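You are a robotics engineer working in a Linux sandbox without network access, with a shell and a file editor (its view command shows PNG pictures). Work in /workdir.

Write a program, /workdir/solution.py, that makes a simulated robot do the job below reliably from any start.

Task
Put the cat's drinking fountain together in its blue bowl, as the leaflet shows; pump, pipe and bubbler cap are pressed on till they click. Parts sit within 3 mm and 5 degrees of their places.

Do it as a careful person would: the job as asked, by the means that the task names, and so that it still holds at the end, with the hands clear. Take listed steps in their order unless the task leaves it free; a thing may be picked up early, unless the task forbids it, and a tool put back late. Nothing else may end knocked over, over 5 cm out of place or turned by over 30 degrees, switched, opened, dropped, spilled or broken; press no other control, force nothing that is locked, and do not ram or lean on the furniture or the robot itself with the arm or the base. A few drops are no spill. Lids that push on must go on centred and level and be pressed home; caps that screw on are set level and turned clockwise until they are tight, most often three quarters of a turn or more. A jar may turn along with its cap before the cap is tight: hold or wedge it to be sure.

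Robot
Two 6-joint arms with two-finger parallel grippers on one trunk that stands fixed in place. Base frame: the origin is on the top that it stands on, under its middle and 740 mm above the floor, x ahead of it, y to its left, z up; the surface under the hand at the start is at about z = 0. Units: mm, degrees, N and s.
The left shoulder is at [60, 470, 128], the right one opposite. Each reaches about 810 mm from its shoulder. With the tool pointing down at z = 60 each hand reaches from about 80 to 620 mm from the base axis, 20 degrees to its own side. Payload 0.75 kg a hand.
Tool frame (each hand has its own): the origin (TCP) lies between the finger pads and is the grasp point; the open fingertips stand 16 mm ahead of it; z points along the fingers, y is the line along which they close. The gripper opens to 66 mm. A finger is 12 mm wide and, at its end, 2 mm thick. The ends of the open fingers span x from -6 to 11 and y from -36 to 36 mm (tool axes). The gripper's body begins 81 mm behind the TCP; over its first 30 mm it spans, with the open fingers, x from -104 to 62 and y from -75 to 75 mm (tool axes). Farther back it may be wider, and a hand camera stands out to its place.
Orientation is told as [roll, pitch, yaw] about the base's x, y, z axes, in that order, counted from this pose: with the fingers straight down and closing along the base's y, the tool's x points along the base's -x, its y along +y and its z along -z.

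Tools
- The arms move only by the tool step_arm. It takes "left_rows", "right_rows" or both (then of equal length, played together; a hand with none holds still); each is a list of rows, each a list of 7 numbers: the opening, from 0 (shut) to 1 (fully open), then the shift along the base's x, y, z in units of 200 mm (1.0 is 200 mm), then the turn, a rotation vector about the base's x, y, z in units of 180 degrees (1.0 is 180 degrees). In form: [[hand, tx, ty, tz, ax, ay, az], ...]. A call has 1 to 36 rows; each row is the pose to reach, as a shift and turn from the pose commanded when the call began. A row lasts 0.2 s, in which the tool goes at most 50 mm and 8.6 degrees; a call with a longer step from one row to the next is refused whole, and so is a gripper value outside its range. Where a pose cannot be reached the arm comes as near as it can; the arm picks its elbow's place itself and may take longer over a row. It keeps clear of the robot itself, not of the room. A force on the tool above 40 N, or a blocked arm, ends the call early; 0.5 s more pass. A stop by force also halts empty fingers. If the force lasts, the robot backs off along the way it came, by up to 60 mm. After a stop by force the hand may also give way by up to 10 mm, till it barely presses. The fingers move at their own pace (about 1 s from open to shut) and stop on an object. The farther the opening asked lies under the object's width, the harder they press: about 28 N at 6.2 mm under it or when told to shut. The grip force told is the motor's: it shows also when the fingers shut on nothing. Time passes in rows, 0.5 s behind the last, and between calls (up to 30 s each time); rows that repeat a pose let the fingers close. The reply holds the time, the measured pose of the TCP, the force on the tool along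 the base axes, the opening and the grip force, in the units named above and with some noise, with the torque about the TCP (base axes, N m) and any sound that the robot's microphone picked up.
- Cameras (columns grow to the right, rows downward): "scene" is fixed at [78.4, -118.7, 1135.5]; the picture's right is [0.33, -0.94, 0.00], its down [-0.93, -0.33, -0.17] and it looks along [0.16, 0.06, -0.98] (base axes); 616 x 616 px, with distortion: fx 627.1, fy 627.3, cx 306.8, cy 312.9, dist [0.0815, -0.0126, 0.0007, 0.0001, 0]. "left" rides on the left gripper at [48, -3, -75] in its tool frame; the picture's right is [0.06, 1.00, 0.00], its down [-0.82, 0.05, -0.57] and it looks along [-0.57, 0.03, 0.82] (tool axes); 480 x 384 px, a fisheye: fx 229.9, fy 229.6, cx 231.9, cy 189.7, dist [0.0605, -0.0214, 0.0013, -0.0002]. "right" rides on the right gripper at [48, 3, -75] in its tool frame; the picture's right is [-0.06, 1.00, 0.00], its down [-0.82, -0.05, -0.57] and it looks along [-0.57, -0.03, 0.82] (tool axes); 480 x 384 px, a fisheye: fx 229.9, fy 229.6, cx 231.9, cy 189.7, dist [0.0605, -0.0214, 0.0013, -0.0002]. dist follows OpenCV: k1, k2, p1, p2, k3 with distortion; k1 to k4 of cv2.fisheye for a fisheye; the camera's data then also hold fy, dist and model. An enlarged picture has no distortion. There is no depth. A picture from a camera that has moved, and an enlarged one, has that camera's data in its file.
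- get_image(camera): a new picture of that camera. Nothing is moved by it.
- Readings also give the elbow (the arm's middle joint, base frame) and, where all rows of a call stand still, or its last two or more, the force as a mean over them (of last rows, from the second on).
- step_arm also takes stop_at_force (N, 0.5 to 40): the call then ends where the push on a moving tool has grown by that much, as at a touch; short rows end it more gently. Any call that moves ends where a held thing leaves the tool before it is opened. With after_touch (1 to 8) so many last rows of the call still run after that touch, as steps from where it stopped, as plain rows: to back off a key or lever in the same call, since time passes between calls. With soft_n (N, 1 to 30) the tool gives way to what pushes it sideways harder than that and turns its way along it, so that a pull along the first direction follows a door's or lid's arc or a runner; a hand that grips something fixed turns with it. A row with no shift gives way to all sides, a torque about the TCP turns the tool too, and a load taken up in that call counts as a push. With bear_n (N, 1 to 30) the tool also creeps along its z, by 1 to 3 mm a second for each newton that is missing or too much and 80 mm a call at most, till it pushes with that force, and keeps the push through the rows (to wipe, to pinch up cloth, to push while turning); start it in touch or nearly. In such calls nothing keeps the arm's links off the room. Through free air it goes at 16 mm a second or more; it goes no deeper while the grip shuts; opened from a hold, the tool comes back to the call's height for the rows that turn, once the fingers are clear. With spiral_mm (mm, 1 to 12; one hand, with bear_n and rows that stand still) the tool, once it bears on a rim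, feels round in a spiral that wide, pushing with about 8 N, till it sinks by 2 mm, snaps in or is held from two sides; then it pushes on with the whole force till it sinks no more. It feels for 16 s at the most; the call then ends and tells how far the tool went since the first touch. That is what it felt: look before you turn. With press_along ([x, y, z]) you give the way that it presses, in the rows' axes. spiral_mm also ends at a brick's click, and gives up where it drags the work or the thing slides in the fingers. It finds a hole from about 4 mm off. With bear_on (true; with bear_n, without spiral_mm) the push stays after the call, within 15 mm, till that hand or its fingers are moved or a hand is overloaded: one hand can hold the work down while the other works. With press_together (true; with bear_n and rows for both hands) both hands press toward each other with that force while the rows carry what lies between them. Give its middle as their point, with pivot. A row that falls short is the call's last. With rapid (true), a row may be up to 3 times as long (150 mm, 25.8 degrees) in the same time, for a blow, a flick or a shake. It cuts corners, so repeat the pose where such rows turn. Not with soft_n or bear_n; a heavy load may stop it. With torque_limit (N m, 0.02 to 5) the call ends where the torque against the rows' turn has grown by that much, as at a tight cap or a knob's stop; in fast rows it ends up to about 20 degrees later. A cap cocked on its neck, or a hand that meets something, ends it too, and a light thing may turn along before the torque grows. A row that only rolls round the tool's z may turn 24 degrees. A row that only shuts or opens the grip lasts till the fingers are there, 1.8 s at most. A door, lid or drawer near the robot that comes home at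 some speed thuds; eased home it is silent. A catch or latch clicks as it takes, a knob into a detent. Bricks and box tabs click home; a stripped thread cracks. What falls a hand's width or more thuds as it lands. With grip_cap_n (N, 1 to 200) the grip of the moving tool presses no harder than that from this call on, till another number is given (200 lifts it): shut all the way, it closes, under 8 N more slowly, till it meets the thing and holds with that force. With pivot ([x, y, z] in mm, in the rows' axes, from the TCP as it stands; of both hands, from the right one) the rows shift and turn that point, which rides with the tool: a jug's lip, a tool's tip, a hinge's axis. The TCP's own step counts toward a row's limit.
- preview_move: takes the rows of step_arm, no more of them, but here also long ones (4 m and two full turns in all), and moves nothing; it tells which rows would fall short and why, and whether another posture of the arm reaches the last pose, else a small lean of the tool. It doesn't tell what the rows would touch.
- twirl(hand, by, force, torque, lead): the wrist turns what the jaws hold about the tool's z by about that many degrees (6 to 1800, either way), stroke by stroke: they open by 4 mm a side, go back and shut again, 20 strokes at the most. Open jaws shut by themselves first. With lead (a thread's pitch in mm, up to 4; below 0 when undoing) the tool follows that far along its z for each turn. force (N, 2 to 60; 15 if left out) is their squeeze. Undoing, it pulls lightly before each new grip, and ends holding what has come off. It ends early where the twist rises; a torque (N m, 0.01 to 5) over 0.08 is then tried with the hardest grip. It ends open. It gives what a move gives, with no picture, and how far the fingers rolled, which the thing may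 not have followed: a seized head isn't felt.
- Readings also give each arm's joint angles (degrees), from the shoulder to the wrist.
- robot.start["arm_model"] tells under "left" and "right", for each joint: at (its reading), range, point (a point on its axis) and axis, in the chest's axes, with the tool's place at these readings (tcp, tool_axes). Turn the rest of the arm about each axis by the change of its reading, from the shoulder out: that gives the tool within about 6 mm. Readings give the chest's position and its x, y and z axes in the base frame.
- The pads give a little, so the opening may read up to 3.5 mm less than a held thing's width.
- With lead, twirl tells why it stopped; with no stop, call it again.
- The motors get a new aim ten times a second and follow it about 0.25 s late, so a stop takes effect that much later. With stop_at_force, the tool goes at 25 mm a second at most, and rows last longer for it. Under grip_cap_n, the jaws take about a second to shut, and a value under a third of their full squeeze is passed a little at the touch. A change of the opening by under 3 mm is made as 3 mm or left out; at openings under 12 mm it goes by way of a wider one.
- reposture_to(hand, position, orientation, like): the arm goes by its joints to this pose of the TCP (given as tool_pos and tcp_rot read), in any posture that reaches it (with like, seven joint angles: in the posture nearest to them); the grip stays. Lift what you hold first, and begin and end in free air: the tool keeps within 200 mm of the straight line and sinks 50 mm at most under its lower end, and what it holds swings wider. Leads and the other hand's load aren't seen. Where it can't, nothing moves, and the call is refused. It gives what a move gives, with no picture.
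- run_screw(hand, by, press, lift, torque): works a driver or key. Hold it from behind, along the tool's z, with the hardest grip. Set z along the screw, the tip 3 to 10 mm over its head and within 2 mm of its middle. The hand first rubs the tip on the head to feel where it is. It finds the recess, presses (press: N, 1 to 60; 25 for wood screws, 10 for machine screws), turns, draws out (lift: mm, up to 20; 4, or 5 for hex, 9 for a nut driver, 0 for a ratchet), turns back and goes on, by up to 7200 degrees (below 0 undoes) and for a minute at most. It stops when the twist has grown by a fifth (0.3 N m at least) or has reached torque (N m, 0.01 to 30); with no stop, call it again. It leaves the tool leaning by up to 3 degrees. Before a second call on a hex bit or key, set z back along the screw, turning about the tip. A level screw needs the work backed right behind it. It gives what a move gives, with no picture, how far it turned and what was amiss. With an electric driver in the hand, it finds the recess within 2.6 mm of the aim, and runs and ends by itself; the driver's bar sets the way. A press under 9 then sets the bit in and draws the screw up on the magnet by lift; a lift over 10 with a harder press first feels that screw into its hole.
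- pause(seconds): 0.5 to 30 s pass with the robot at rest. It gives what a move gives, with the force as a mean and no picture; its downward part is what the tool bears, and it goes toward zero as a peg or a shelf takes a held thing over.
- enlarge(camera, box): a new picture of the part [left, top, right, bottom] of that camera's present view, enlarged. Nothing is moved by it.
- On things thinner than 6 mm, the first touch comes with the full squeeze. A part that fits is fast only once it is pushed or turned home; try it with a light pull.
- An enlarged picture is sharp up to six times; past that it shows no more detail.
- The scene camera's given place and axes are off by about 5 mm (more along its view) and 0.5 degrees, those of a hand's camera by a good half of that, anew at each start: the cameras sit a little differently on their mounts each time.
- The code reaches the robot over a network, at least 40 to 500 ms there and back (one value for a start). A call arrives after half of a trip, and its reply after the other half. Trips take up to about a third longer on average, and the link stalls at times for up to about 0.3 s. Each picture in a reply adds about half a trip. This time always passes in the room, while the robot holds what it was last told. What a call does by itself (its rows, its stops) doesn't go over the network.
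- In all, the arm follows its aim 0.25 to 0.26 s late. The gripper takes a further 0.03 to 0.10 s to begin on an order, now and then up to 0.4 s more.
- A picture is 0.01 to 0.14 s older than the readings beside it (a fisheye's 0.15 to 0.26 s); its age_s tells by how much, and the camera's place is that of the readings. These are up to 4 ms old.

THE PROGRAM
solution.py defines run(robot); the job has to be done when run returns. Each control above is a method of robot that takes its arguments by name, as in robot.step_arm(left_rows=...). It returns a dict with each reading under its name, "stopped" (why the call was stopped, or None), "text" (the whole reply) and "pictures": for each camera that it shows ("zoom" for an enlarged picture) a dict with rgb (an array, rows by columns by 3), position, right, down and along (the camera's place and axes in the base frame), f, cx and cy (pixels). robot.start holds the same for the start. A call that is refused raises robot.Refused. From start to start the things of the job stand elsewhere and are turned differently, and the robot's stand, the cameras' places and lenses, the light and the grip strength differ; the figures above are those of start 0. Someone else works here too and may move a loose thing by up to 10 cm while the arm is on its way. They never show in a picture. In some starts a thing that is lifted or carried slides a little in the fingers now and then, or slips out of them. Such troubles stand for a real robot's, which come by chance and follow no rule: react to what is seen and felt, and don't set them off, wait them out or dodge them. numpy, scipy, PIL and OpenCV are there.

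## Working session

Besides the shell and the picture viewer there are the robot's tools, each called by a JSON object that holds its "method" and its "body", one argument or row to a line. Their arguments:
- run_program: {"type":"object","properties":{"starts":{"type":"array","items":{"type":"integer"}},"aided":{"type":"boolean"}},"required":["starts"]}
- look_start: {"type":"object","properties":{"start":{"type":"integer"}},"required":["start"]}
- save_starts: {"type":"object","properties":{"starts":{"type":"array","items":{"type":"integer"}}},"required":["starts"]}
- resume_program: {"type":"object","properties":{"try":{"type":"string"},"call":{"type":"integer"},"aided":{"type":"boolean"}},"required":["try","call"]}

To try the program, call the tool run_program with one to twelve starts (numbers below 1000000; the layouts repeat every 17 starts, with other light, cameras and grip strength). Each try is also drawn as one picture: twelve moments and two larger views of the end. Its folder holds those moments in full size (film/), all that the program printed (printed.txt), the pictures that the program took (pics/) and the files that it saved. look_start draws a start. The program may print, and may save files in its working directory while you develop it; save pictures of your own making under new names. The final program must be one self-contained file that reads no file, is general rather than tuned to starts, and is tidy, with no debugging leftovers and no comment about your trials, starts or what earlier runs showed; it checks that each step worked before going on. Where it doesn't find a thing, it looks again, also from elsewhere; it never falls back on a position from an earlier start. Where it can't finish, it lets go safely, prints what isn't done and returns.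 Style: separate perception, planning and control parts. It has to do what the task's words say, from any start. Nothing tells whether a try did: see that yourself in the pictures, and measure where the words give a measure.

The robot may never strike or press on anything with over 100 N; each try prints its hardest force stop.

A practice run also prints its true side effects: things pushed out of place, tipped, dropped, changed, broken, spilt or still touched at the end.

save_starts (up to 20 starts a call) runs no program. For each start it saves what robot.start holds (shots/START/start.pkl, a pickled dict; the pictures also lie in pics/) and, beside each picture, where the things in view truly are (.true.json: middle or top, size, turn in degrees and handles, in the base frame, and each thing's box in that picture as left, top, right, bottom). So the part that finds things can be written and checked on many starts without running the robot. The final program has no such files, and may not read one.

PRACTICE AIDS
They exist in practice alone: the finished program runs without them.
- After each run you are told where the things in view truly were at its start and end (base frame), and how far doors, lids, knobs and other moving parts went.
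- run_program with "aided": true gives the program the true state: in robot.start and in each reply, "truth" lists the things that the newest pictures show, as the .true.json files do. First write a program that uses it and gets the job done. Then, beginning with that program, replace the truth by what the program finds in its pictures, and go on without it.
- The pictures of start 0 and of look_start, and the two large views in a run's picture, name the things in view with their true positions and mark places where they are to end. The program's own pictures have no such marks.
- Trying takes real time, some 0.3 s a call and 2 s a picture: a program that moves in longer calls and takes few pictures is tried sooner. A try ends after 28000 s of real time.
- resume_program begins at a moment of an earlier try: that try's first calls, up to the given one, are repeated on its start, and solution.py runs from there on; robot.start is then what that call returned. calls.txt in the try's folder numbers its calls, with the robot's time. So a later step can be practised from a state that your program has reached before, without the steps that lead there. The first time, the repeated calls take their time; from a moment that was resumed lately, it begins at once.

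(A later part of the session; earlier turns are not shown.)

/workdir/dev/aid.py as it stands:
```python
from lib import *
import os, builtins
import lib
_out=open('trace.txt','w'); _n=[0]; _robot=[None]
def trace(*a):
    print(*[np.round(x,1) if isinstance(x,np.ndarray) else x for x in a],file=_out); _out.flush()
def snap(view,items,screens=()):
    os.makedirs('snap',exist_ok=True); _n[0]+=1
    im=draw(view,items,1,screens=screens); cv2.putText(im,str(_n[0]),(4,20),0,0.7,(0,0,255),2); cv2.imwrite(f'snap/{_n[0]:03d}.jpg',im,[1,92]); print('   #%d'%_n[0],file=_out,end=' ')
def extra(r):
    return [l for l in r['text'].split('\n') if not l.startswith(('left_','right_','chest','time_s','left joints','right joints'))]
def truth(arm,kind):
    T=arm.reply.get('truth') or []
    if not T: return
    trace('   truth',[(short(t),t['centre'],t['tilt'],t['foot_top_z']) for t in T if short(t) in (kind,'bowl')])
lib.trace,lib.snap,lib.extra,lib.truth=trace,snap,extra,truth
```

```bash
cd /workdir; cat src/k_arm.py src/l_scout.py
```

```text
# ======================================================================================
# Control: moving one arm precisely in spite of its soft joints, and taking its pictures.
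# ======================================================================================

# Tolerances for steering: three shifts and three turns, in the base's axes.
ROUGH = np.array([1.5, 1.5, 2.0, 1.0, 1.0, 2.0])
PINCH = np.array([1.2, 1.2, 0.8, 1.5, 1.5, 3.0])
FINE = np.array([0.45, 0.45, 1.6, 1.2, 1.2, 6.0])
SLIDE = np.array([0.5, 0.5, 2.0, 0.8, 0.8, 3.0])


class Mishap(Exception):
    """Something went otherwise than planned, and the step needs a fresh look: what, and where."""

    def __init__(self, what, spot=None):
        super().__init__(what, spot)


class Arm:
    """One arm with its gripper and camera.

    A joint sags under its load and sticks within a band of friction. Each move allows for both,
    so the arm keeps track of where each joint's aim stands in its band: the slack.
    """

    SAG = np.array([0.0, 1.68, 1.54, 4.0, 3.3, 0.0])
    BAND = np.array([0.22, 0.09, 0.45, 0.10, 0.08, 0.33])
    BAND_GROWTH = np.array([0.0, 0.93, 0.0, 2.0, 2.5, 0.0])
    SCATTER = np.array([0.13, 0.20, 0.28, 0.12, 0.17, 0.20])
    SOFTNESS = np.array([0.22, 0.22, 0.22, 0.54, 0.47, 0.54])  # degrees for a newton metre
    MOST_ROWS = 36

    def __init__(self, robot, side, world, sounds):
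        self.robot, self.side, self.world, self.sounds = robot, side, world, sounds
        self.link, self.load = world.links[side], None
        self.q, self.slack, self.opening = None, np.zeros(6), FULL_OPENING
        self.read(robot.start)
        view = View(robot.start["pictures"][side])
        self.given_mount = view.pose = inverse(self.link.forward(self.q)) @ view.pose
        self.lens = view
        fingers = fit_model([view], Fingers(self.gap), pose(), [2.5, 2.5, 2.5, 0.01, 0.01, 0.01], tries=300)
        self.mount = inverse(fingers.pose) @ self.given_mount

    def read(self, reply):
        key = self.side + "_"
        tool = pose(reply[key + "tool_pos"],
                    Rotation.from_euler("xyz", reply[key + "tcp_rot"], degrees=True).as_matrix() @ TOOL_DOWN)
        q = np.delete(reply[key + "joint angles"], 2) * self.link.sense
        slopes = self.link.jacobian(q)
        q = q + np.linalg.solve(slopes.T @ slopes + 0.02 * np.eye(6), slopes.T @ difference(tool, self.link.forward(q)))
        if self.q is not None:
            self.world.moved(self.side, q - self.q)
        self.q, self.gap, self.reply = q, reply[key + "finger_gap"], reply

    @property
    def tool(self):
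        return self.world.tool(self.side, self.q)

    def band(self, q):
        return self.BAND + self.BAND_GROWTH * np.abs(self.link.loads(q))

    def aim(self, q, slack):
        return self.link.forward(q - self.SAG * self.link.loads(q) + slack)

    def send(self, changes, **options):
        """Plays rows of shifts and turns from the present aim, and tells whether they ran to their end."""
        rows = [[float(self.opening / FULL_OPENING), *map(float, change / [200, 200, 200, 180, 180, 180])]
                for change in changes]
        try:
            reply = self.robot.step_arm(**{self.side + "_rows": rows}, **options)
        except self.robot.Refused as refusal:
            raise Mishap(f"a move was refused ({refusal})") from refusal
        self.read(reply)
        self.sounds.update(re.findall(r"[a-z]+", str(reply.get("heard") or "")))
        if reply["stopped"] or reply.get("heard"): trace("   !!", self.side, reply["stopped"], reply.get("heard"), self.gap)  # dev
        if reply["stopped"]:
            self.slack = np.zeros(6)
        if self.load and ("left the tool" in str(reply["stopped"]) or self.gap < 0.7 * HOLDS[self.load.kind].width):
            self.drop_load()
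        return not reply["stopped"]

    def drop_load(self):
        kind, self.load = self.load.kind, None
        raise Mishap(f"the {kind} left the fingers", self.tool[:3, 3])

    def follow(self, route, shift=34, turn=7):
        """Takes the joints along a route of postures, easing into the last; joints at rest are relaxed."""
        path = spaced([self.q, *route], self.link, shift, turn)
        if np.linalg.norm(self.link.jacobian(path[-1]) @ (path[-1] - path[-2])) > 10:
            path[-1:] = [path[-2] + (path[-1] - path[-2]) * share for share in (0.6, 0.9, 1.0)]
        ways = np.sign(np.diff(path, axis=0).round(6))
        aims = [self.aim(self.q, self.slack)] + [self.aim(q, way * self.band(q)) for q, way in zip(path[1:], ways)]
        index = 1
        while index < len(aims):
            step = difference(aims[index], aims[index - 1])
            if np.linalg.norm(step[:3]) > 48 or np.linalg.norm(step[3:]) > 8.3:
                aims.insert(index, nudged(aims[index - 1], step / 2))
            else:
                index += 1
        before = self.q
        for first in range(1, len(aims), self.MOST_ROWS):
            if not self.send([difference(aim, aims[first - 1]) for aim in aims[first:first + self.MOST_ROWS]]):
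                return False
        band = self.band(self.q)
        slack = np.clip(ways[-1] * band + path[-1] - self.q, -band, band)
        self.slack = np.where((self.q - before) * ways[-1] > 1.0, ways[-1] * band, slack)
        return True

    def travel(self, tool, ignore=None):
        """Takes the tool to a pose by a route with room to spare."""
        goal = self.world.joints(self.side, tool)
        if goal is None:
            raise Mishap("a pose is out of reach")
        hull = Hull(self.gap, self.load) if self.load else Hull(max(self.gap, self.opening))
        route = Space(self.world, self.side, ignore).route(self.q, goal, hull)
        arrived = self.follow(route[1:])
        trace("travel", self.side, len(route), difference(tool, self.tool))  # dev
        if not arrived:
            raise Mishap("the arm was stopped on its way")

    def park(self):
        sign = np.sign(self.link.shoulder[1])
        tool = pose([300, 450 * sign, 280], tool_rotation(-10 * sign, 10))
        if np.linalg.norm(self.tool[:3, 3] - tool[:3, 3]) > 40:
            self.travel(tool)

    def rise(self, height):
        """Lifts the tool straight up."""
        self.steer(pose(), shifted(self.tool, UP * height), SLIDE, moves=1)

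    def steer(self, frame, target, tolerance, moves=4):
        """Brings a frame that rides on the tool to a target, to within six tolerances if it can.

        Every joint that moves adds some scatter, so each move uses only the joints that are worth it.
        Returns what is left of the way.
        """
        for _ in range(moves):
            now = self.tool @ frame
            way = difference(target, now) / tolerance
            if np.abs(way).max() <= 1:
                break
            slopes = carried(now[:3, 3] - self.tool[:3, 3]) @ self.link.jacobian(self.q) / tolerance[:, None]
            best, change = way @ way, None
            for used in map(np.array, product((False, True), repeat=6)):
                step = np.zeros(6)
                step[used] = np.linalg.solve(slopes[:, used].T @ slopes[:, used] + 0.02 * np.eye(used.sum()),
                                             slopes[:, used].T @ way)
                cost = ((way - slopes @ step) ** 2).sum() + ((slopes * self.SCATTER * used) ** 2).sum() * 0.7
                if cost < best - 1e-6:
                    best, change = cost, step
            if change is None:
                break
            if not self.follow(self.straight(frame, change), shift=14, turn=4):
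                break
        return difference(target, self.tool @ frame)

    def straight(self, frame, change):
        """Postures that keep the frame on the straight line along which a change of the joints starts."""
        start, used = self.tool @ frame, change != 0
        way = carried(start[:3, 3] - self.tool[:3, 3]) @ self.link.jacobian(self.q) @ change
        if np.abs(change).max() < 2:
            return [self.q + change]
        q, route, weights = self.q.copy(), [], np.array([1, 1, 1, 1.5, 1.5, 1.5])
        for share in np.linspace(0, 1, int(np.linalg.norm(way[:3]) / 14) + 2)[1:]:
            for _ in range(3):
                tool = self.world.tool(self.side, q)
                now = tool @ frame
                slopes = (carried(now[:3, 3] - tool[:3, 3]) @ self.link.jacobian(q))[:, used] * weights[:, None]
                q[used] += np.linalg.solve(slopes.T @ slopes + 0.05 * np.eye(used.sum()),
                                           slopes.T @ (difference(nudged(start, way * share), now) * weights))
            route.append(q.copy())
        return route

    def grip(self, opening):
        """Moves the fingers and waits for them."""
        self.opening = opening
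        self.send(np.zeros((3, 6)))

    def pinch(self, hold):
        """Closes on a soft part just far enough to feel it. The fingers make no short steps, so each try opens them."""
        for share in (1.0, 1.4, 1.8):
            if share > 1:
                self.grip(hold.width + 4)
            self.grip(hold.width - share * hold.pinch)
            trace("pinch", self.opening, self.gap, self.reply[self.side + "_gripper_force"])  # dev
            if self.reply[self.side + "_gripper_force"] >= 1.0:
                break

    def release(self):
        """Opens the fingers a little way."""
        self.load = None
        self.grip(min(FULL_OPENING, self.gap + 9))

    def bear(self, force, seconds, **options):
        """Presses straight down with the force."""
        self.send(np.zeros((int(seconds / 0.2), 6)), bear_n=force, press_along=[0, 0, -1], **options)
        self.slack = self.band(self.q) * np.sign(np.linalg.lstsq(self.link.jacobian(self.q), -np.eye(6)[2],
                                                                 rcond=None)[0].round(2))

    def push(self, force):
        """Presses the held part down along its axis and no other way: each joint's aim leads as far as it gives."""
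        slopes = carried(self.tool[:3, :3] @ self.load.pose[:3, 3]) @ self.link.jacobian(self.q)
        torques = -force * np.degrees(slopes[2]) / 1000
        slack = self.SOFTNESS * torques + self.band(self.q) * np.tanh(torques / 0.5)
        aims = [self.aim(self.q, self.slack + (slack - self.slack) * share) for share in (0, 0.3, 0.6, 0.9, 1, 1, 1)]
        before = self.q
        if self.send([difference(aim, aims[0]) for aim in aims[1:]]):
            self.slack = slack + before - self.q

    def look(self, points=None):
        """A picture from the hand's camera; enlarged round the points, if any are given."""
        if points is None:
            picture = self.robot.get_image(camera=self.side)["pictures"][self.side]
        else:
            pixels = self.lens.pixels(apply(inverse(self.tool @ self.mount), points))
            low, high = np.maximum(pixels.min(0), 0), np.minimum(pixels.max(0), self.lens.size)
            half = np.clip((high - low).max() / 2 + 8, 45, 160)
            middle = np.clip((low + high) / 2, half, self.lens.size - half)
            box = [int(value) for value in np.r_[middle - half, middle + half]]
            picture = self.robot.enlarge(camera=self.side, box=box)["pictures"]["zoom"]
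        view = View(picture)
        camera = self.link.forward(self.q) @ self.given_mount
        view.side, view.q = self.side, self.q
        view.mount = self.mount @ pose(rotation=camera[:3, :3].T @ view.pose[:3, :3])
        self.world.place_view(view)
        Fingers(self.gap).blank(view, view.mount)
        return view


# ======================================================================================
# Looking about: using the hands' cameras to keep the world up to date.
# ======================================================================================

# Places of the left hand over the table (x, y, heading, lean); the right hand's are their mirror images.
LOOKOUTS = (((330, 170, -10, -8), (170, 200, 10, -10), (450, 400, 0, 0)),
            ((230, 130, -65, -8), (400, 240, -55, 0), (400, 260, 45, 0), (290, 400, -20, -15)))
LOOKOUT_HEIGHT = 310.0
FOUND, RECOGNISED = 0.38, 0.5  # shares of a thing's edges that must show: if expected there, and if not


class Scout:
    """Finds the things, and checks on them from close by."""

    def __init__(self, world, arms, kinds):
        self.world, self.arms, self.needed = world, arms, Counter(kinds)
        self.fountain = Thing("bowl", pose())
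        self.oriented = set()

    def missing(self):
        loads = [arm.load for arm in self.arms.values() if arm.load]
        return self.needed - Counter(thing.kind for thing in self.world.things + loads)

    def other(self, arm):
        return next(other for other in self.arms.values() if other is not arm)

    def fit(self, view, thing, tries=200):
        """The thing's edges fitted to a view, near where it is expected."""
        screens = [(other.model, other.pose) for other in self.world.things if other is not thing]
        screens += [(arm.load.model, arm.tool @ arm.load.pose) for arm in self.arms.values()
                    if arm.load and arm.load.model is not thing.model]
        fit = fit_model([view], thing.model, thing.pose, self.world.expected_spread(view, thing), screens, tries)
        snap(view, [(thing.model, fit.pose)], screens)  # dev
        trace("fit", thing.kind, "%.2f" % fit.support, fit.count, difference(fit.pose, thing.pose), fit.pose[:3, 3])  # dev
        return fit

    def observe(self, view, thing):
        """Corrects the world by a view of a known thing, and tells whether the thing was there."""
        fit = self.fit(view, thing)
        return fit.support > FOUND and self.world.update(view, thing, fit)

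    def observe_again(self, view, thing):
        """Like observe, for a thing that may have been pushed since it was last seen."""
        for shift, turn in ((1.5, 2), (8, 8)):
            self.world.doubt(thing, thing.play(shift, turn))
            fit = self.fit(view, thing)
            if fit.support > (FOUND if shift < 5 else RECOGNISED) and self.world.update(view, thing, fit):
                return True
        return False

    def check_load(self, arm, view):
        """Measures how the held part sits in the fingers. Tells whether that could be made out."""
        load, soft = arm.load, HOLDS[arm.load.kind].soft
        screens = [(thing.model, thing.pose) for thing in self.world.things if thing is self.fountain]

        def fit_at(pivot, shift, turn):
            place = PINCH_POINT @ pose(rotation=rot_y(pivot)) @ inverse(PINCH_POINT) @ load.pose
            rows = np.kron(np.eye(2), place[:3, :3].T) @ carried(place[:3, 3] - PINCH_POINT[:3, 3])
            rows = rows * [shift, 0.3 + shift / 2, shift, 0.8 + turn / 2, turn, 0.8 + turn / 2]
            return fit_model([view], load.model, view.tool @ place, rows @ rows.T, screens, tries=150)

        fit, wider = fit_at(0, 0.8, 1.6), [fit_at(0, 4, 6)]
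        if fit.count < 60:
            return True
        if max(fit.support, wider[0].support) < RECOGNISED and not soft:
            wider += [fit_at(pivot, 3, 4) for pivot in range(-40, 41, 8)]
        best = max(wider, key=lambda option: option.support * (option.count > fit.count / 2))
        if best.support > max(fit.support + 0.08, FOUND):
            fit = best
        snap(view, [(load.model, fit.pose)], screens)  # dev
        trace("load", load.kind, "%.2f %.2f" % (fit.support, best.support), len(wider), fit.count, difference(fit.pose, view.tool @ load.pose), arm.gap)  # dev
        if soft and fit.support < 0.18:
            arm.drop_load()
        if not soft and fit.support < FOUND:
            return False
        load.pose = inverse(view.tool) @ fit.pose
        return True

    def watch_load(self, view, arm):
        """Corrects the holding arm's errors by the other hand's view of its load."""
        thing = Thing(arm.load.kind, arm.tool @ arm.load.pose, arm.load.model)
        self.world.add(thing, [0.3, 0.3, 0.3, 0.4, 0.4, 1.0], holder=arm)
        self.observe(view, thing)
        self.world.remove(thing)

    def identify(self, arm, guesses):
        """Takes a closer look at a blob. Returns the view, the best guess and its fit."""
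        view = arm.look(np.vstack([thing.corners for thing in guesses]))
        fits = []
        for thing in guesses:
            self.world.add_sighted(thing, view)
            fits.append(self.fit(view, thing, tries=150))
            self.world.remove(thing)
        return (view, *max(zip(guesses, fits), key=lambda pair: pair[1].support))

    def discover(self, arm, overview, wanted, known):
        """Looks through the overview's blobs for wanted kinds of things; yields view, thing and fit for each."""
        tried = set()
        while True:
            free = overview.open_table(self.world, known)
            blob = next((blob for blob in overview.blobs(free) if blob.tobytes() not in tried), None)
            if blob is None:
                return
            tried.add(blob.tobytes())
            guesses = overview.guesses(blob, free, self.fountain.model)
            if any(thing.kind in wanted() for thing in guesses):
                view, thing, fit = self.identify(arm, guesses)
                if fit.support > RECOGNISED and thing.kind in wanted():
                    yield view, thing, fit

    def take_in(self, view, thing, fit):
        if thing.kind == "bowl":
            if self.fountain in self.world.things:
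                return self.world.update(view, self.fountain, fit)
            self.fountain.pose, thing = thing.pose, self.fountain
        self.world.add_sighted(thing, view)
        taken = self.world.update(view, thing, fit)
        trace("FOUND", thing.kind, taken, thing.pose[:3, 3])  # dev
        if not taken:
            self.world.remove(thing)
        return taken

    def examine(self, arm, overviews):
        """Brings the world in line with what the hand sees from where it is."""
        overview = Overview(arm.look())
        if arm not in self.oriented:
            if not any(self.take_in(*found) for found in self.discover(arm, overview, lambda: ["bowl"], [])):
                return
            self.oriented.add(arm)
        self.world.place_view(overview.view)
        for thing in list(self.world.things):
            in_sight = overview.at(overview.view.clear, thing.corners).mean()
            if in_sight > 0.7 and not self.observe(overview.view, thing) and in_sight == 1:
                if overview.not_wood[overview.view.cover(thing.corners)].mean() < 0.3:
                    self.world.remove(thing)
        if overviews is not None:
            overviews.append(overview)
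            for earlier in overviews:
                self.world.place_view(earlier.view)
            self.world.leaflet = find_leaflet(overviews)
            trace("leaflet", None if self.world.leaflet is None else six_of(self.world.leaflet))  # dev
        for found in self.discover(arm, overview, self.missing, self.world.things):
            self.take_in(*found)
            self.world.place_view(overview.view)

    def lookouts(self, spot):
        """Arms with free hands, and poses for them: first over the spot, if there is one, then all about."""
        arms = [arm for arm in self.arms.values() if not arm.load]
        if spot is not None:
            arms.sort(key=lambda arm: np.linalg.norm(arm.link.shoulder - spot))
            for slant, arm in product((8, 30), arms):
                yield arm, viewpoint(self.world, arm.side, spot * [1, 1, 0], 340, slant)
        for group, arm in product(LOOKOUTS * 2, arms):
            sign = np.sign(arm.link.shoulder[1])
            for x, y, heading, lean in group:
                yield arm, pose([x, y * sign, LOOKOUT_HEIGHT], tool_rotation(heading * sign, lean))

    def search(self, kind=None, spot=None):
        """Looks about till a part of the kind is known; with no kind, till the leaflet and all parts are."""
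        overviews = None if kind else []
        for arm, tool in self.lookouts(spot):
            if tool is None:
                continue
            self.other(arm).park()
            arm.travel(tool)
            self.examine(arm, overviews)
            if kind in {thing.kind for thing in self.world.things} or not (kind or self.missing() or len(overviews) < 5):
                return
```

```bash
cd /workdir; cat src/m_job.py; cat dev/sol_dev.py; cat dev/tr.sh
```

```text
# ======================================================================================
# The job: one part after the other, each taken, put in, and checked.
# ======================================================================================

class Step:
    """A part's height in the bowl, how far it slides in to get there, and how far of that it must be pressed."""

    def __init__(self, kind, height, rise, pressed=0):
        self.kind, self.height, self.rise, self.pressed, self.clicks = kind, height, rise, pressed, pressed > 0


STEPS = (Step("pump", 8, 6, 2), Step("sleeve", 14, 28), Step("pipe", 42, 14, 2), Step("tray", 50, 82),
         Step("pod", 53, 6), Step("pod", 53, 6), Step("pod", 53, 6), Step("dish", 75, 57), Step("ring", 95, 37),
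         Step("cup", 105, 27), Step("cap", 122, 10, 6.5))
ATTEMPTS = 8


class GiveUp(Exception):
    """The job cannot be finished."""


class Job:
    """Carries out the steps, and starts a step afresh from what is seen whenever it goes wrong."""

    def __init__(self, robot):
        chest = np.array(robot.start["chest position"])
        self.world = World({side: Linkage(robot.start["arm_model"][side], chest) for side in SIDES})
        self.sounds = Counter()
        self.arms = {side: Arm(robot, side, self.world, self.sounds) for side in SIDES}
        self.scout = Scout(self.world, self.arms, ["bowl"] + [step.kind for step in STEPS])
        self.fountain = self.scout.fountain
        self.pockets = list(POCKET_PLACES)
        self.steps = list(STEPS)
        self.delivery = None

    @property
    def clicks(self):
        """How many joints have been heard to take since the last part was found clicked home."""
        return self.sounds["snap"] + self.sounds["click"]

    @property
    def clicked(self):
        """Whether those are more than have been heard to come apart."""
        return self.clicks > self.sounds["pop"]

    def seats(self, step):
        """The poses in the fountain where the step's part may go."""
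        return [pose(place + UP * step.height) for place in (self.pockets if step.kind == "pod" else [0])]

    def provide(self, kind, spot=None):
        """The known loose things of a kind, after a search if there are none."""
        if not any(thing.kind == kind for thing in self.world.things):
            self.scout.search(kind, spot)
        things = [thing for thing in self.world.things if thing.kind == kind]
        if not things:
            raise GiveUp(f"the {kind} is nowhere to be seen")
        return things

    def lose(self, thing, reason):
        self.world.remove(thing)
        raise Mishap(f"the {thing.kind} {reason}", thing.pose[:3, 3])

    # ---- Taking a part up and setting it down ----

    def fetch(self, step, spot):
        """Takes up a part for the step, so that it can be put in. Returns the arm."""
        targets = [self.fountain.pose @ seat for seat in self.seats(step)]
        for _ in range(3):
            grasp, direct = plan_fetch(self.world, self.provide(step.kind, spot), targets, step.rise)
            if grasp is None:
                break
            arm = self.lift(self.take(grasp), step)
            if direct:
                return arm
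            self.set_down(arm, [grasp.target])
        raise GiveUp(f"the {step.kind} cannot be taken up as it lies")

    def take(self, grasp):
        """Closes the fingers on a part. Returns the arm."""
        arm, thing, hold = self.arms[grasp.side], grasp.thing, HOLDS[grasp.thing.kind]
        trace("=====", thing.kind, grasp.side, round(np.degrees(np.arctan2(grasp.grip[0, 2], -grasp.grip[2, 2]))), "%.1f" % grasp.cost, max(a.reply["time_s"] for a in self.arms.values()))  # dev
        grip = inverse(thing.pose) @ grasp.source @ grasp.grip
        self.scout.other(arm).park()
        arm.opening = FULL_OPENING
        arm.travel(shifted(thing.pose @ grip, UP * HOVER))
        for height, tolerance, moves in ((14, ROUGH, 2), (0, PINCH, 5)):
            if not self.scout.observe_again(arm.look(thing.corners), thing):
                self.lose(thing, "is not where it was")
            arm.opening = hold.opening
            left = arm.steer(PINCH_POINT, shifted(thing.pose @ grip @ PINCH_POINT, UP * height), tolerance, moves)
            trace("at", height, left)  # dev
        if np.abs(left[:3]).max() > 4:
            self.lose(thing, "could not be reached")
        if hold.soft:
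            arm.pinch(hold)
        else:
            arm.grip(0)
        trace("gap", arm.gap, arm.reply[arm.side + "_gripper_force"])  # dev
        if not 0.8 * hold.width < arm.gap < hold.width + 3:
            self.lose(thing, "is not between the fingers")
        self.world.remove(thing)
        place = inverse(arm.tool) @ thing.pose
        place[1, 3] -= apply(place, UP * hold.height)[1]
        arm.load = Thing(thing.kind, place)
        return arm

    def lift(self, arm, step):
        """Lifts the held part clear of the table, or off the fountain, and checks that it came along."""
        foot = apply(arm.tool, arm.load.pose[:3, 3])
        over_bowl = np.linalg.norm(foot[:2] - self.fountain.pose[:2, 3]) < SHAPES["bowl"].radius
        arm.rise(max(HOVER, over_bowl * (step.height + step.rise + 20 - foot[2])))
        self.check_hold(arm, arm.look(apply(arm.tool, arm.load.corners)))
        return arm

    def check_hold(self, arm, view):
        """Measures the held part in the fingers; sets it down for a new grip if it can't be made out."""
        if not self.scout.check_load(arm, view):
            self.set_down(arm)
            raise Mishap("the part could not be made out in the fingers")

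    def choose_pose(self, arm, places, rise):
        """Of the places, the one that suits the held part best, turned about its axis to suit the arm."""
        space, grip, heights = Space(self.world, arm.side), inverse(arm.load.pose), (0, rise / 2, rise + 25)
        for caution in (1.0, 0.6, 0.25):
            hull = Hull(HOLDS[arm.load.kind].release, caution=caution)
            place = best_pose(space, places, grip, hull, heights, spacing=15 if caution == 1 else 5)[1]
            if place is not None:
                return place
        return None

    def set_down(self, arm, places=()):
        """Leaves the held part on the table, at one of the places or else on any free patch."""
        load, self.delivery = arm.load, None
        thing = Thing(load.kind, arm.tool @ load.pose)
        patches = resting_places(self.world, thing, standing=not is_lying(thing.pose))
        options = (self.choose_pose(arm, [place], 20) for place in chain(places, patches))
        place = next((place for place in options if place is not None), None)
        if place is None:
            raise Mishap(f"there is no room to set the {load.kind} down")
        arm.travel(shifted(place, UP * 35) @ inverse(load.pose))
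        arm.steer(load.pose, shifted(place, UP * 7), ROUGH, moves=2)
        left = arm.steer(load.pose, place, PINCH * [3, 3, 1, 1, 1, 2], moves=3)
        trace("set down", left)  # dev
        load.pose = shifted(place, -left[:3] * [1, 1, 0])
        self.world.add(load, load.play(3, 5) + [0, 0, 0.3, 0.2, 0.2, 0.01])
        arm.release()
        arm.rise(HOVER)
        if not self.scout.observe_again(arm.look(load.corners), load):
            self.lose(load, "did not stay where it was put")

    # ---- Putting a part in ----

    def sight(self, arm):
        """Measures the held part against its seat; the other hand looks where the part hides the bowl."""
        load, fountain = arm.load, self.fountain
        points = np.vstack([fountain.corners, apply(arm.tool, load.corners)])
        wide = SHAPES[load.kind].radius > 60
        view = arm.look(apply(arm.tool, load.corners) if wide else points)
        axis = load.pose[:3, 2]
        self.check_hold(arm, view)
        if angle_between(axis, load.pose[:3, 2]) > 7:
            raise Mishap(f"the {load.kind} has turned in the fingers")
        if wide:
            view = self.scout.other(arm).look(points)
        if not self.scout.observe_again(view, fountain):
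            self.lose(fountain, "is not where it was")
        if wide:
            self.scout.watch_load(view, arm)

    def insert(self, arm, step):
        """Carries the held part over its seat, lines it up, puts it in and lets go."""
        target = self.choose_pose(arm, [self.fountain.pose @ seat for seat in self.seats(step)], step.rise)
        if target is None:
            self.set_down(arm)
            raise Mishap(f"the {step.kind} cannot be put in as it is held")
        seat, watcher = inverse(self.fountain.pose) @ target, self.scout.other(arm)
        if SHAPES[step.kind].radius > 60:
            watcher.travel(viewpoint(self.world, watcher.side, apply(self.fountain.pose, UP * 100), 370, 55))
        else:
            watcher.park()
        arm.travel(shifted(target, UP * (step.rise + 30)) @ inverse(arm.load.pose))
        self.delivery = arm, seat
        self.enter(arm, step)
        if step.clicks:
            self.press_home(arm)
        elif HOLDS[step.kind].soft:
            self.tamp(arm, step)
        else:
            if step.rise > 12:
                self.steer(arm.load.pose, 2, SLIDE)
            arm.bear(3, 1.6)
        if arm.load: trace("home", self.steer(arm.load.pose, 0, FINE, 0), arm.reply[arm.side + "_ft_force"], arm.gap)  # dev
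        arm.release()
        arm.rise(step.rise + 25)

    def steer(self, frame, height, tolerance, moves=1):
        """Brings a frame on the delivering tool to a height over the seat. Returns what is left of the way."""
        arm, seat = self.delivery
        return arm.steer(frame, shifted(self.fountain.pose @ seat, UP * height), tolerance, moves)

    def enter(self, arm, step):
        """Lines the held part up over its seat and starts it on its way in."""
        load, depth = arm.load, max(step.rise - 8, step.pressed)
        self.sight(arm)
        for _ in range(3):
            self.steer(load.pose, step.rise + 9, FINE * [2, 2, 1.5, 1, 1, 1], 3)
            self.sight(arm)
            left = self.steer(load.pose, step.rise + 4, FINE, 7)  # dev
            trace("aligned", left)  # dev
            truth(arm, step.kind)  # dev
            self.steer(load.pose, step.rise + 4, FINE, 7)  # final
            left = self.steer(load.pose, depth, FINE)
            trace("entered", left, arm.reply[arm.side + "_ft_force"], arm.gap)  # dev
            if left[2] > -4.5 and np.linalg.norm(left[:2]) < 2.3:
                return
        arm.bear(8, 1.0, spiral_mm=4)
        if self.steer(load.pose, depth, FINE, moves=0)[2] < -4.5:
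            arm.rise(30)
            self.set_down(arm)
            raise Mishap(f"the {step.kind} did not find its way in")

    def press_home(self, arm):
        """Presses harder and harder till the held part clicks, then eases off."""
        for force in (7, 14, 19, 23, 27, 30):
            if not self.clicked and arm.reply[arm.side + "_ft_force"][2] < 30:
                arm.push(force)
                trace("pushed", force, dict(self.sounds), arm.reply[arm.side + "_ft_force"], arm.reply[arm.side + "_wrist_torque"], self.steer(arm.load.pose, 0, FINE, 0))  # dev
        arm.push(0)

    def tamp(self, arm, step):
        """Lets a soft part go once it is on its way, and follows it down with the fingertips."""
        hold, frame = HOLDS[step.kind], arm.load.pose
        top = SHAPES[step.kind].height - hold.height
        self.steer(frame, step.rise - 16, SLIDE)
        arm.release()
        self.steer(frame, step.rise + top + 2, FINE * [2, 2, 1.5, 1, 1, 1], 2)
        arm.grip(hold.tamp)
        left = self.steer(frame, top + 1, SLIDE)  # dev
        trace("tamped", left, arm.gap, arm.reply[arm.side + "_ft_force"])  # dev
        self.steer(frame, top + 1, SLIDE)  # final

    def loosen(self, step, place):
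        """Takes in a part at a pose in the fountain as a thing of its own."""
        thing = Thing(step.kind, self.fountain.pose @ place)
        self.world.add(thing, [2, 2, 2, 4, 4, 1])
        return thing

    def press_again(self, step, place):
        """Takes hold of a part that has clicked on while another joint came apart, and presses them home."""
        thing = self.loosen(step, place)
        grasp = plan_grasp(self.world, thing, [thing.pose], step.rise)
        if grasp is None:
            return self.world.remove(thing)
        arm = self.take(grasp)
        self.delivery = arm, inverse(self.fountain.pose) @ arm.tool @ arm.load.pose  # dev
        self.delivery = arm, self.seats(step)[0]  # final
        self.press_home(arm)
        self.delivery = arm, self.seats(step)[0]  # dev
        arm.release()
        arm.rise(step.rise + 25)

    def inspect(self, arm, step, seat):
        """Looks at a seat from the side. Returns the pose in the fountain of the part at or over it, or None."""
        fountain, shape = self.fountain, SHAPES[step.kind]
        arm.opening = FULL_OPENING
        middle = apply(fountain.pose @ seat, UP * shape.height / 2)
        arm.travel(viewpoint(self.world, arm.side, middle, 170 + shape.radius, 26 if step.height < 60 else 42))
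        fountain.model.bodies.append((shape, seat))
        view = arm.look(np.vstack([fountain.corners, middle + UP * (step.rise + shape.height)]))
        seen = self.scout.observe_again(view, fountain)
        fountain.model.bodies.pop()
        part = Model([(shape, pose())])
        fits = [fit_model([view], part, shifted(fountain.pose @ seat, UP * height), spread,
                          [(fountain.model, fountain.pose)], tries=300)
                for height, spread in ((1, [0.6, 0.6, 2.5, 1, 1, 3]), (step.rise / 2, [0.8, 0.8, step.rise / 3, 2, 2, 3]),
                                       (step.rise, [4, 4, 4, 9, 9, 3]))]
        fit = max(fits[1:], key=lambda fit: fit.support)
        fit = fit if fit.support > fits[0].support + 0.06 else fits[0]
        snap(view, [(part, fit.pose)], [(fountain.model, fountain.pose)])  # dev
        trace("inspect", ["%.2f" % f.support for f in fits], fit.count, difference(fit.pose, fountain.pose @ seat))  # dev
        truth(arm, step.kind)  # dev
        if fit.support > FOUND + 0.05:
            return inverse(fountain.pose) @ fit.pose
        if not seen and not self.scout.observe_again(view, fountain):
            self.lose(fountain, "is not where it was")
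        return None

    def confirm(self, step):
        """Checks the part that was last left on the fountain. If it is not home, it counts as loose again."""
        for presses_left in (2, 1, 0):
            arm, seat = self.delivery
            place = self.inspect(arm, step, seat)
            seated = (place is not None and angle_between(place[:3, 2], UP) < 4.5
                      and np.linalg.norm(place[:3, 3] - seat[:3, 3]) < (5.0 if step.clicks else 2.8))
            if not (seated and step.clicks and self.clicks and presses_left) or self.clicked:
                break
            self.press_again(step, place)
        self.delivery = None
        if place is None:
            raise Mishap(f"the {step.kind} is not at its place", self.fountain.pose[:3, 3])
        if not seated or step.clicks and not self.clicks:
            self.loosen(step, place)
            raise Mishap(f"the {step.kind} is not home")
        if step.clicks:
            self.sounds.clear()
        if step.kind == "tray":
            self.fountain.pose = spun(self.fountain.pose, bearing(place[:3, 0]))
            self.world.doubt(self.fountain, [0, 0, 0, 0, 0, 2])
        if step.kind == "pod":
            self.pockets = [pocket for pocket in self.pockets if np.linalg.norm(pocket[:2] - seat[:2, 3]) > 10]
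        self.fountain.model.bodies.append((SHAPES[step.kind], pose(seat[:3, 3])))
        self.scout.needed[step.kind] -= 1

    # ---- The whole job ----

    def fit(self, spot):
        """Does the next step, from wherever it has got to."""
        step = self.steps[0]
        self.provide("bowl", spot)
        holder = next((arm for arm in self.arms.values() if arm.load), None)
        if holder or not self.delivery:
            self.insert(holder or self.fetch(step, spot), step)
        self.confirm(step)
        self.steps.pop(0)

    def survey(self, spot):
        self.stand_clear(spot)
        self.scout.search()

    def stand_clear(self, spot):
        """Leaves anything that is held on the table, and takes both hands away."""
        for arm in self.arms.values():
            if arm.load:
                self.set_down(arm)
            arm.park()

    def recover(self):
        """Gets the hands clear after a mishap."""
        for arm in self.arms.values():
            if not arm.load:
                arm.release()
            if arm.tool[2, 3] < 200:
                arm.rise(min(70, 205 - arm.tool[2, 3]))

    def persist(self, action):
        """Repeats an action till it passes without a mishap, telling it where the last one happened."""
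        what = spot = None
        for _ in range(ATTEMPTS):
            try:
                if what:
                    print(f"Looking again: {what}.")
                    self.recover()
                return action(spot)
            except Mishap as mishap:
                trace("MISHAP", mishap.args)  # dev
                what, spot = mishap.args
        raise GiveUp(what)

    def run(self):
        try:
            self.persist(self.survey)
            while self.steps:
                self.persist(self.fit)
            print("The fountain is put together.")
        except GiveUp as reason:
            print(f"Stopping: {reason}. Not done: {', '.join(step.kind for step in self.steps)}.")
        try:
            self.persist(self.stand_clear)
        except GiveUp as reason:
            print(f"The hands could not be taken clear: {reason}.")


def run(robot):
    Job(robot).run()
import sys; sys.path.insert(0,'/workdir/dev')
from aid import *
import traceback
def run(robot):
    try: Job(Log(robot)).run()
    except Exception: print(traceback.format_exc()[-900:])
#!/bin/bash
# usage: tr.sh run from-pattern count
f=$(ls -d /workdir/runs/$1*)/trace.txt
sed -e 's/\[ */[/g; s/  */ /g; s/\. / /g; s/\.\]/]/g' $f | awk -v p="$2" -v n="${3:-30}" '$0~p && !s {s=1} s&&c<n {print; c++}' | cut -c1-${4:-170}
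```

```bash
cd /workdir; cat dev/aid.py dev/t21.py dev/sum.py; ls runs | tail -20; ls dev
```

```text
from lib import *
import os, builtins
import lib
_out=open('trace.txt','w'); _n=[0]; _robot=[None]
def trace(*a):
    print(*[np.round(x,1) if isinstance(x,np.ndarray) else x for x in a],file=_out); _out.flush()
def snap(view,items,screens=()):
    os.makedirs('snap',exist_ok=True); _n[0]+=1
    im=draw(view,items,1,screens=screens); cv2.putText(im,str(_n[0]),(4,20),0,0.7,(0,0,255),2); cv2.imwrite(f'snap/{_n[0]:03d}.jpg',im,[1,92]); print('   #%d'%_n[0],file=_out,end=' ')
def extra(r):
    return [l for l in r['text'].split('\n') if not l.startswith(('left_','right_','chest','time_s','left joints','right joints'))]
def truth(arm,kind):
    T=arm.reply.get('truth') or []
    if not T: return
    trace('   truth',[(short(t),t['centre'],t['tilt'],t['foot_top_z']) for t in T if short(t) in (kind,'bowl')])
lib.trace,lib.snap,lib.extra,lib.truth=trace,snap,extra,truth
from lib import *
import glob
class F:
    def enlarge(s,**k): return s.r
ims=[]
for d in sorted(glob.glob('/workdir/runs/01[45]_*')):
    L=read_log(d); S=L[0][2]; f=F(); f.start=S; w=World({s:Linkage(S['arm_model'][s],np.array(S['chest position'])) for s in SIDES}); arms={}
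    for i,e in enumerate(L):
        if e[0]!='enlarge' or L[i-1][0]!='step_arm' or i<5: continue
        s=e[1]['camera']; r=L[i-1][2]; g=r[s+'_finger_gap']; k=L[i-1][1].get(s+'_rows')
        if not k or len(k)<4 or k[-1][3]<0.22 or abs(k[-1][1])+abs(k[-1][2])>0.06: continue
        o=k[-1][0]*66; kind='ring' if 29<o<31 else 'sleeve' if 54.5<o<57 else None
        if not kind: continue
        a=arms.setdefault(s,None) or Arm(f,s,w,Counter()); arms[s]=a; a.read(r); f.r=e[2]; v=a.look(np.array([[0,0,0.]]))
        T=a.tool; lean=np.degrees(np.arctan2(-T[2,0],-T[2,2])); tr=[l.split() for l in open(d+'/trace.txt') if l.startswith('===== '+kind)][0]
        P=inverse(grip_pose(kind,float(tr[3]))); out=[]
        for b,sq in ((0,0),(0,1),(0.5,1),(0.9,1),(0.9,0.7)):
            Pinched.BULGE=b; m=Pinched(SHAPES[kind],P[1,:3],sq*(HOLDS[kind].width-g))
            ft=fit_model([v],m,v.tool@P,[2,2,2,3,3,1],tries=200); dd=(inverse(P)@inverse(v.tool)@ft.pose)[:3,3]
            out.append('%.2f %s'%(ft.support,dd.round(1)))
            if (b,sq)==(0.9,1): ims.append(draw(v,[(m,ft.pose)],1,380))
        print(d[-2:],kind,g,*out,sep=' | ')
mont(ims[:4],4,'../tmp/a.png')
import sys,glob,re
for d in sorted(glob.glob(f'/workdir/runs/{sys.argv[1]}*')):
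    out=[]
    for l in open(d+'/trace.txt'):
        l=re.sub(r'\s+',' ',l).replace('[ ','[').replace('. ',' ').strip()
        if l.startswith('====='): a=l.split(); out.append('\n  %s %s%s'%(a[1],a[2][0],a[3]))
        for k in sys.argv[2:] or ['aligned','entered','MISHAP','!!','inspect']:
            m=re.search(k+r'(.*)',l)
            if m and not (k=='!!' and 'snap' in l):
                t=m.group(1)
                if k in('aligned','entered','home','at 0'): t=' '.join(re.search(r'\[(.*?)\]',t).group(1).split()[:3])
                if k=='inspect': s=re.findall(r'\[(.*?)\]',t); t=s[0].replace("'",'').replace('0.','.').replace(',','')+' z'+s[1].split()[2]
                out.append('|'+k[:3]+' '+t[:60])
    print(d.split('/')[-1],' '.join(out))
012_start36
012_start37
012_start39
012_start40
012_start41
012_start42
012_start43
013_start41
014_start35
014_start36
014_start40
014_start41
015_start44
015_start45
015_start46
015_start47
015_start48
015_start49
015_start50
015_start52
__pycache__
aid.py
base.py
build.sh
cal.pkl
dims.py
ed.py
fing.pkl
fr.py
fr2.py
fr3.py
lib.py
mont.py
prof.py
replay.py
snaps.py
sol_dev.py
sum.py
t1.py
t10.py
t11.py
t12.py
t13.py
t14.py
t15.py
t16.py
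t17.py
t18.py
t19.py
t2.py
t20.py
t21.py
t3.py
t4.py
t5.py
t6.py
t7.py
t8.py
t9.py
tr.sh
views009.pkl
```

```bash
cd /workdir/dev; export OMP_NUM_THREADS=1; python t21.py; ./tr.sh 015_start50 '===== ring' 45 190
```

```text
35 | sleeve | 53.8 | 0.36 [0.3 1.6 0.5] | 0.37 [ 0.5 -0.6 -0.2] | 0.29 [-0.6 -1.1 -0.5] | 0.27 [-0.7 -1.6 -1.9] | 0.32 [ 0.1  1.2 -0.6]
36 | sleeve | 55.4 | 0.43 [0.9 1.4 0.8] | 0.59 [0.9 0.7 0.6] | 0.37 [ 1.1  0.9 -0.8] | 0.34 [1.8 0.6 2.2] | 0.47 [ 1.2  0.7 -1.4]
36 | ring | 30.4 | 0.36 [0.9 0.2 2.4] | 0.34 [-1.7  0.4  4.3] | 0.35 [-1.9  0.4  4.5] | 0.35 [-1.9  0.4  4.5] | 0.37 [-0.6  0.3  3.5]
40 | sleeve | 56.5 | 0.46 [  2.4   0.2 -11.3] | 0.49 [ 1.3  0.2 -9.3] | 0.37 [ 0.9  0.7 -9. ] | 0.35 [ 1.9  0.2 -7.3] | 0.46 [ 2.   0.2 -8.8]
40 | ring | 29.0 | 0.25 [ 0.2  0.4 -1.2] | 0.23 [-1.1  0.2  0.8] | 0.22 [-1.2  0.2  0.5] | 0.21 [-0.8  0.2  0. ] | 0.25 [-0.7  0.3 -0.2]
41 | sleeve | 55.1 | 0.37 [ 0.3  1.2 -0.1] | 0.45 [-0.5  0.3  0.9] | 0.34 [ 1.2 -0.6 -2.4] | 0.32 [0.6 0.2 5. ] | 0.41 [0.8 0.3 1.4]
41 | ring | 29.6 | 0.27 [-0.4 -0.1 -0.3] | 0.35 [-1.   0.3  0.9] | 0.27 [-0.1  0.2 -1.1] | 0.25 [-0.8  0.3 -0.3] | 0.30 [-0.1  0.6 -1.4]
44 | sleeve | 56.2 | 0.34 [ 1.9 -0.6 -0.6] | 0.66 [ 1.6  0.3 -0.2] | 0.44 [ 1.6  0.3 -0.6] | 0.38 [ 1.5  0.5 -0.8] | 0.51 [ 2.2  0.5 -1.4]
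45 | sleeve | 54.4 | 0.37 [ 0.5 -1.  -1.6] | 0.38 [ 0.6 -1.  -2.2] | 0.37 [ 0.4 -0.   4. ] | 0.27 [-0.5 -1.7 -3.4] | 0.36 [ 0.2  0.6 -2.4]
45 | ring | 29.2 | 0.28 [ 1.  -0.1 -1.4] | 0.29 [ 0.6  0.2 -0.5] | 0.25 [ 0.5  0.6 -0.9] | 0.24 [-1.  -0.7 -0.2] | 0.26 [ 2.2  0.4 -3.8]
46 | sleeve | 55.2 | 0.36 [-0.2  1.2  1.1] | 0.60 [-0.4  0.1  1.4] | 0.37 [ 0.4 -0.  -0.3] | 0.37 [0.7 0.1 5.6] | 0.47 [ 0.1  0.4 -0.2]
47 | sleeve | 54.8 | 0.37 [1.4 1.7 1.2] | 0.61 [0.9 0.3 1.6] | 0.40 [1.6 0.3 3.4] | 0.33 [1.4 0.5 0. ] | 0.48 [1.4 0.7 0.1]
47 | ring | 29.2 | 0.30 [ 0.9  0.8 -2. ] | 0.32 [-0.8  0.3 -0. ] | 0.28 [-1.5  0.3  0.3] | 0.28 [-1.6  0.3  0.3] | 0.33 [-0.1  0.4 -0.9]
48 | sleeve | 55.3 | 0.38 [ 0.5  0.1 -0.8] | 0.49 [-0.1  0.4  0.3] | 0.37 [ 0.1 -0.5 -1.4] | 0.32 [-0.2  1.2 -0.6] | 0.43 [ 0.2  0.9 -1. ]
48 | ring | 29.4 | 0.30 [ 0.9  0.1 -1.4] | 0.29 [ 0.5  0.3 -0.5] | 0.25 [ 0.1  0.3 -0.4] | 0.24 [ 0.3  0.5 -1.1] | 0.26 [ 1.5  0.8 -2.7]
49 | sleeve | 55.7 | 0.06 [1.2 2.8 1. ] | 0.07 [2.2 1.5 0.5] | 0.07 [-2.1  1.5  3. ] | 0.06 [2.7 1.9 0.1] | 0.07 [-1.6  1.5  2.2]
49 | sleeve | 55.2 | 0.46 [ 2.4  0.6 -0.6] | 0.36 [1.1 1.2 1.1] | 0.29 [ 1.2 -0.1  0.7] | 0.28 [0.7 0.3 5.5] | 0.34 [0.9 0.5 0.9]
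49 | ring | 29.3 | 0.23 [ 0.9  0.2 -0. ] | 0.24 [-0.4  0.6  1.6] | 0.20 [-0.8  0.4  1.8] | 0.19 [-1.1  0.5  1.8] | 0.24 [-0.5  0.4  1.4]
50 | sleeve | 55.9 | 0.38 [ 0.4 -0.7 -0.3] | 0.65 [ 0.4  0.3 -0.3] | 0.42 [ 0.2  0.5 -0.7] | 0.40 [-0.4  0.7 -0.7] | 0.56 [ 0.9  0.6 -1.8]
50 | ring | 30.2 | 0.33 [ 1.4  0.5 -1.3] | 0.30 [-0.6  0.5  1.6] | 0.28 [-0.   0.2  0.7] | 0.26 [-0.3  0.6  0.8] | 0.32 [-0.1  0.4  0.6]
52 | sleeve | 53.8 | 0.36 [ 1.  -0.5 -1.7] | 0.34 [ 1.   1.5 -1.9] | 0.29 [ 0.3  0.4 -2.3] | 0.27 [-1.3 -1.6 -2.3] | 0.34 [1.3 0.4 3.1]
52 | ring | 29.4 | 0.25 [ 3.   0.5 -0.1] | 0.29 [1.3 0.1 2.1] | 0.27 [0.6 0.1 2.6] | 0.23 [ 3.7 -0.5 -1.3] | 0.28 [2.3 0.2 0.8]
===== ring left 6 0.6 390.0
travel right 2 [2.6 -0.6 1 -0.3 0 -0.9]
travel left 2 [1.8 2.1 0.9 0.1 -0.2 -0.1]
 #149 fit ring 0.53 654 [0.2 0.2 0.4 -0.2 -0.6 0 ] [378.3 271.1 0.4]
at 14 [-0.5 -0.6 0.9 0.1 -0.4 -0.2]
 #150 fit ring 0.50 758 [-0.1 -0.5 0.3 -0.2 -0.2 0 ] [378.2 270.6 0.3]
at 0 [-0.7 -0.9 -0.5 -0.4 -1.1 0.3]
pinch 30.6 30.8 0.5
pinch 30.04 30.2 1.5
gap 30.2 1.5
 #151 load ring 0.33 0.34 1 666 [1.7 -0.5 -2 -1.3 -1.1 -0 ] 30.2
travel left 3 [-0 -2.7 -0 0.1 0.3 -0.1]
 #152 load ring 0.62 0.62 1 256 [-0.1 0 0.2 -0.7 -0.3 0 ] 30.2
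 #153 fit bowl 0.69 468 [0.1 -0.1 0.6 0 -0.2 -0 ] [318.3 38.6 0.8]
 #154 load ring 0.62 0.62 1 223 [0.1 0 -0 -0.1 0.2 0 ] 30.4
 #155 fit bowl 0.71 465 [-0.3 0.8 -0.3 0 0 0 ] [317.8 39.3 -0.1]
aligned [-0.1 -0.4 -0.2 -0.7 -1 -0.5]
 truth [('bowl', [319.0, 40.0, 40.0], 0, [0.0, 80.0]), ('ring', [318.0, 42.0, 143.0], 3, [137.0, 150.0])]
entered [0.6 -1.4 -3.6 -1.5 -1.6 -1.7] [-0.6, -1.6, 2.4] 30.2
tamped [-2.1 4.1 -30.3 3 1 -0.3] 23.4 [-1.6, 2.8, 28.9]
travel left 2 [-0.2 1.3 -4.7 0.3 -0.1 -0.3]
 #156 fit bowl 0.65 749 [-0.4 -0.3 0.2 -0.1 0 -0 ] [317.4 39 0.4]
 #157 inspect ['0.30', '0.42', '0.44'] 186 [-1.1 0.9 32.9 -1.6 -2.9 0 ]
 truth [('bowl', [319.0, 40.0, 40.0], 0, [0.0, 80.0]), ('ring', [318.0, 42.0, 130.0], 26, [116.0, 145.0])]
MISHAP ('the ring is not home', None)
===== ring left 6 0.6 437.4
travel left 2 [0.1 -1.6 1.7 0.2 -0.1 -0.3]
 #158 fit ring 0.51 581 [1.4 -0.8 -2.3 -12.5 -8.9 -0.1] [317.9 39.2 125.8]
at 14 [-0.5 -0.1 0.5 -0.4 0 -0 ]
 #159 fit ring 0.40 695 [0.1 -0.8 -0.9 -4.7 -1.8 -0.6] [317.5 38.8 125.6]
 #160 fit ring 0.34 696 [-0.1 -0.2 -0.7 -1.1 -0.7 -0 ] [317.3 39.4 125.9]
MISHAP ('the ring is not where it was', array([317.38, 39.6 , 126.55]))
travel left 2 [-0.1 0.9 0.8 0.4 0.1 0.4]
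 #161 fit bowl 0.74 419 [-0.8 0.4 -0.1 0.1 0.2 -0 ] [316.4 39.7 0.1]
 #162 fit cap 0.82 39 [-0.6 -1.1 -1.5 -0 -0.7 -0.1] [401 -124.1 -1.5]
 #163 fit cup 0.59 86 [0.5 -2.4 -2.6 -0 -0.2 -0 ] [496.2 -276.3 -2.7]
travel left 2 [-0.1 -0.1 -1.4 -0 -0 0.3]
travel right 2 [-1.6 -0.6 -1.6 -0.2 0.1 0.5]
 #164 fit bowl 0.67 465 [0.7 -1.1 -0.5 -0.1 0.1 -0 ] [318.2 38.2 -0.2]
 #165 fit cap 0.76 42 [0.1 0.7 -0.1 -0.3 0.2 0 ] [401.6 -122.4 -0.2]
travel right 2 [-1.1 -0.2 1 0.2 0 -0.6]
travel left 2 [2.3 0.5 -0.1 -0 -0.2 -0.8]
 #166 fit bowl 0.70 446 [-0.7 -0.6 -0.7 -0.1 0.1 -0 ] [317 38.4 -0.5]
 #167 fit cap 0.78 27 [-0.4 -0.4 -0.3 -0 -0.7 -0 ] [401 -123.3 -0.3]
 #168 fit cup 0.59 73 [3 -5.7 -4.6 -0.1 -0.3 -0 ] [498.5 -279.5 -4.6]
```

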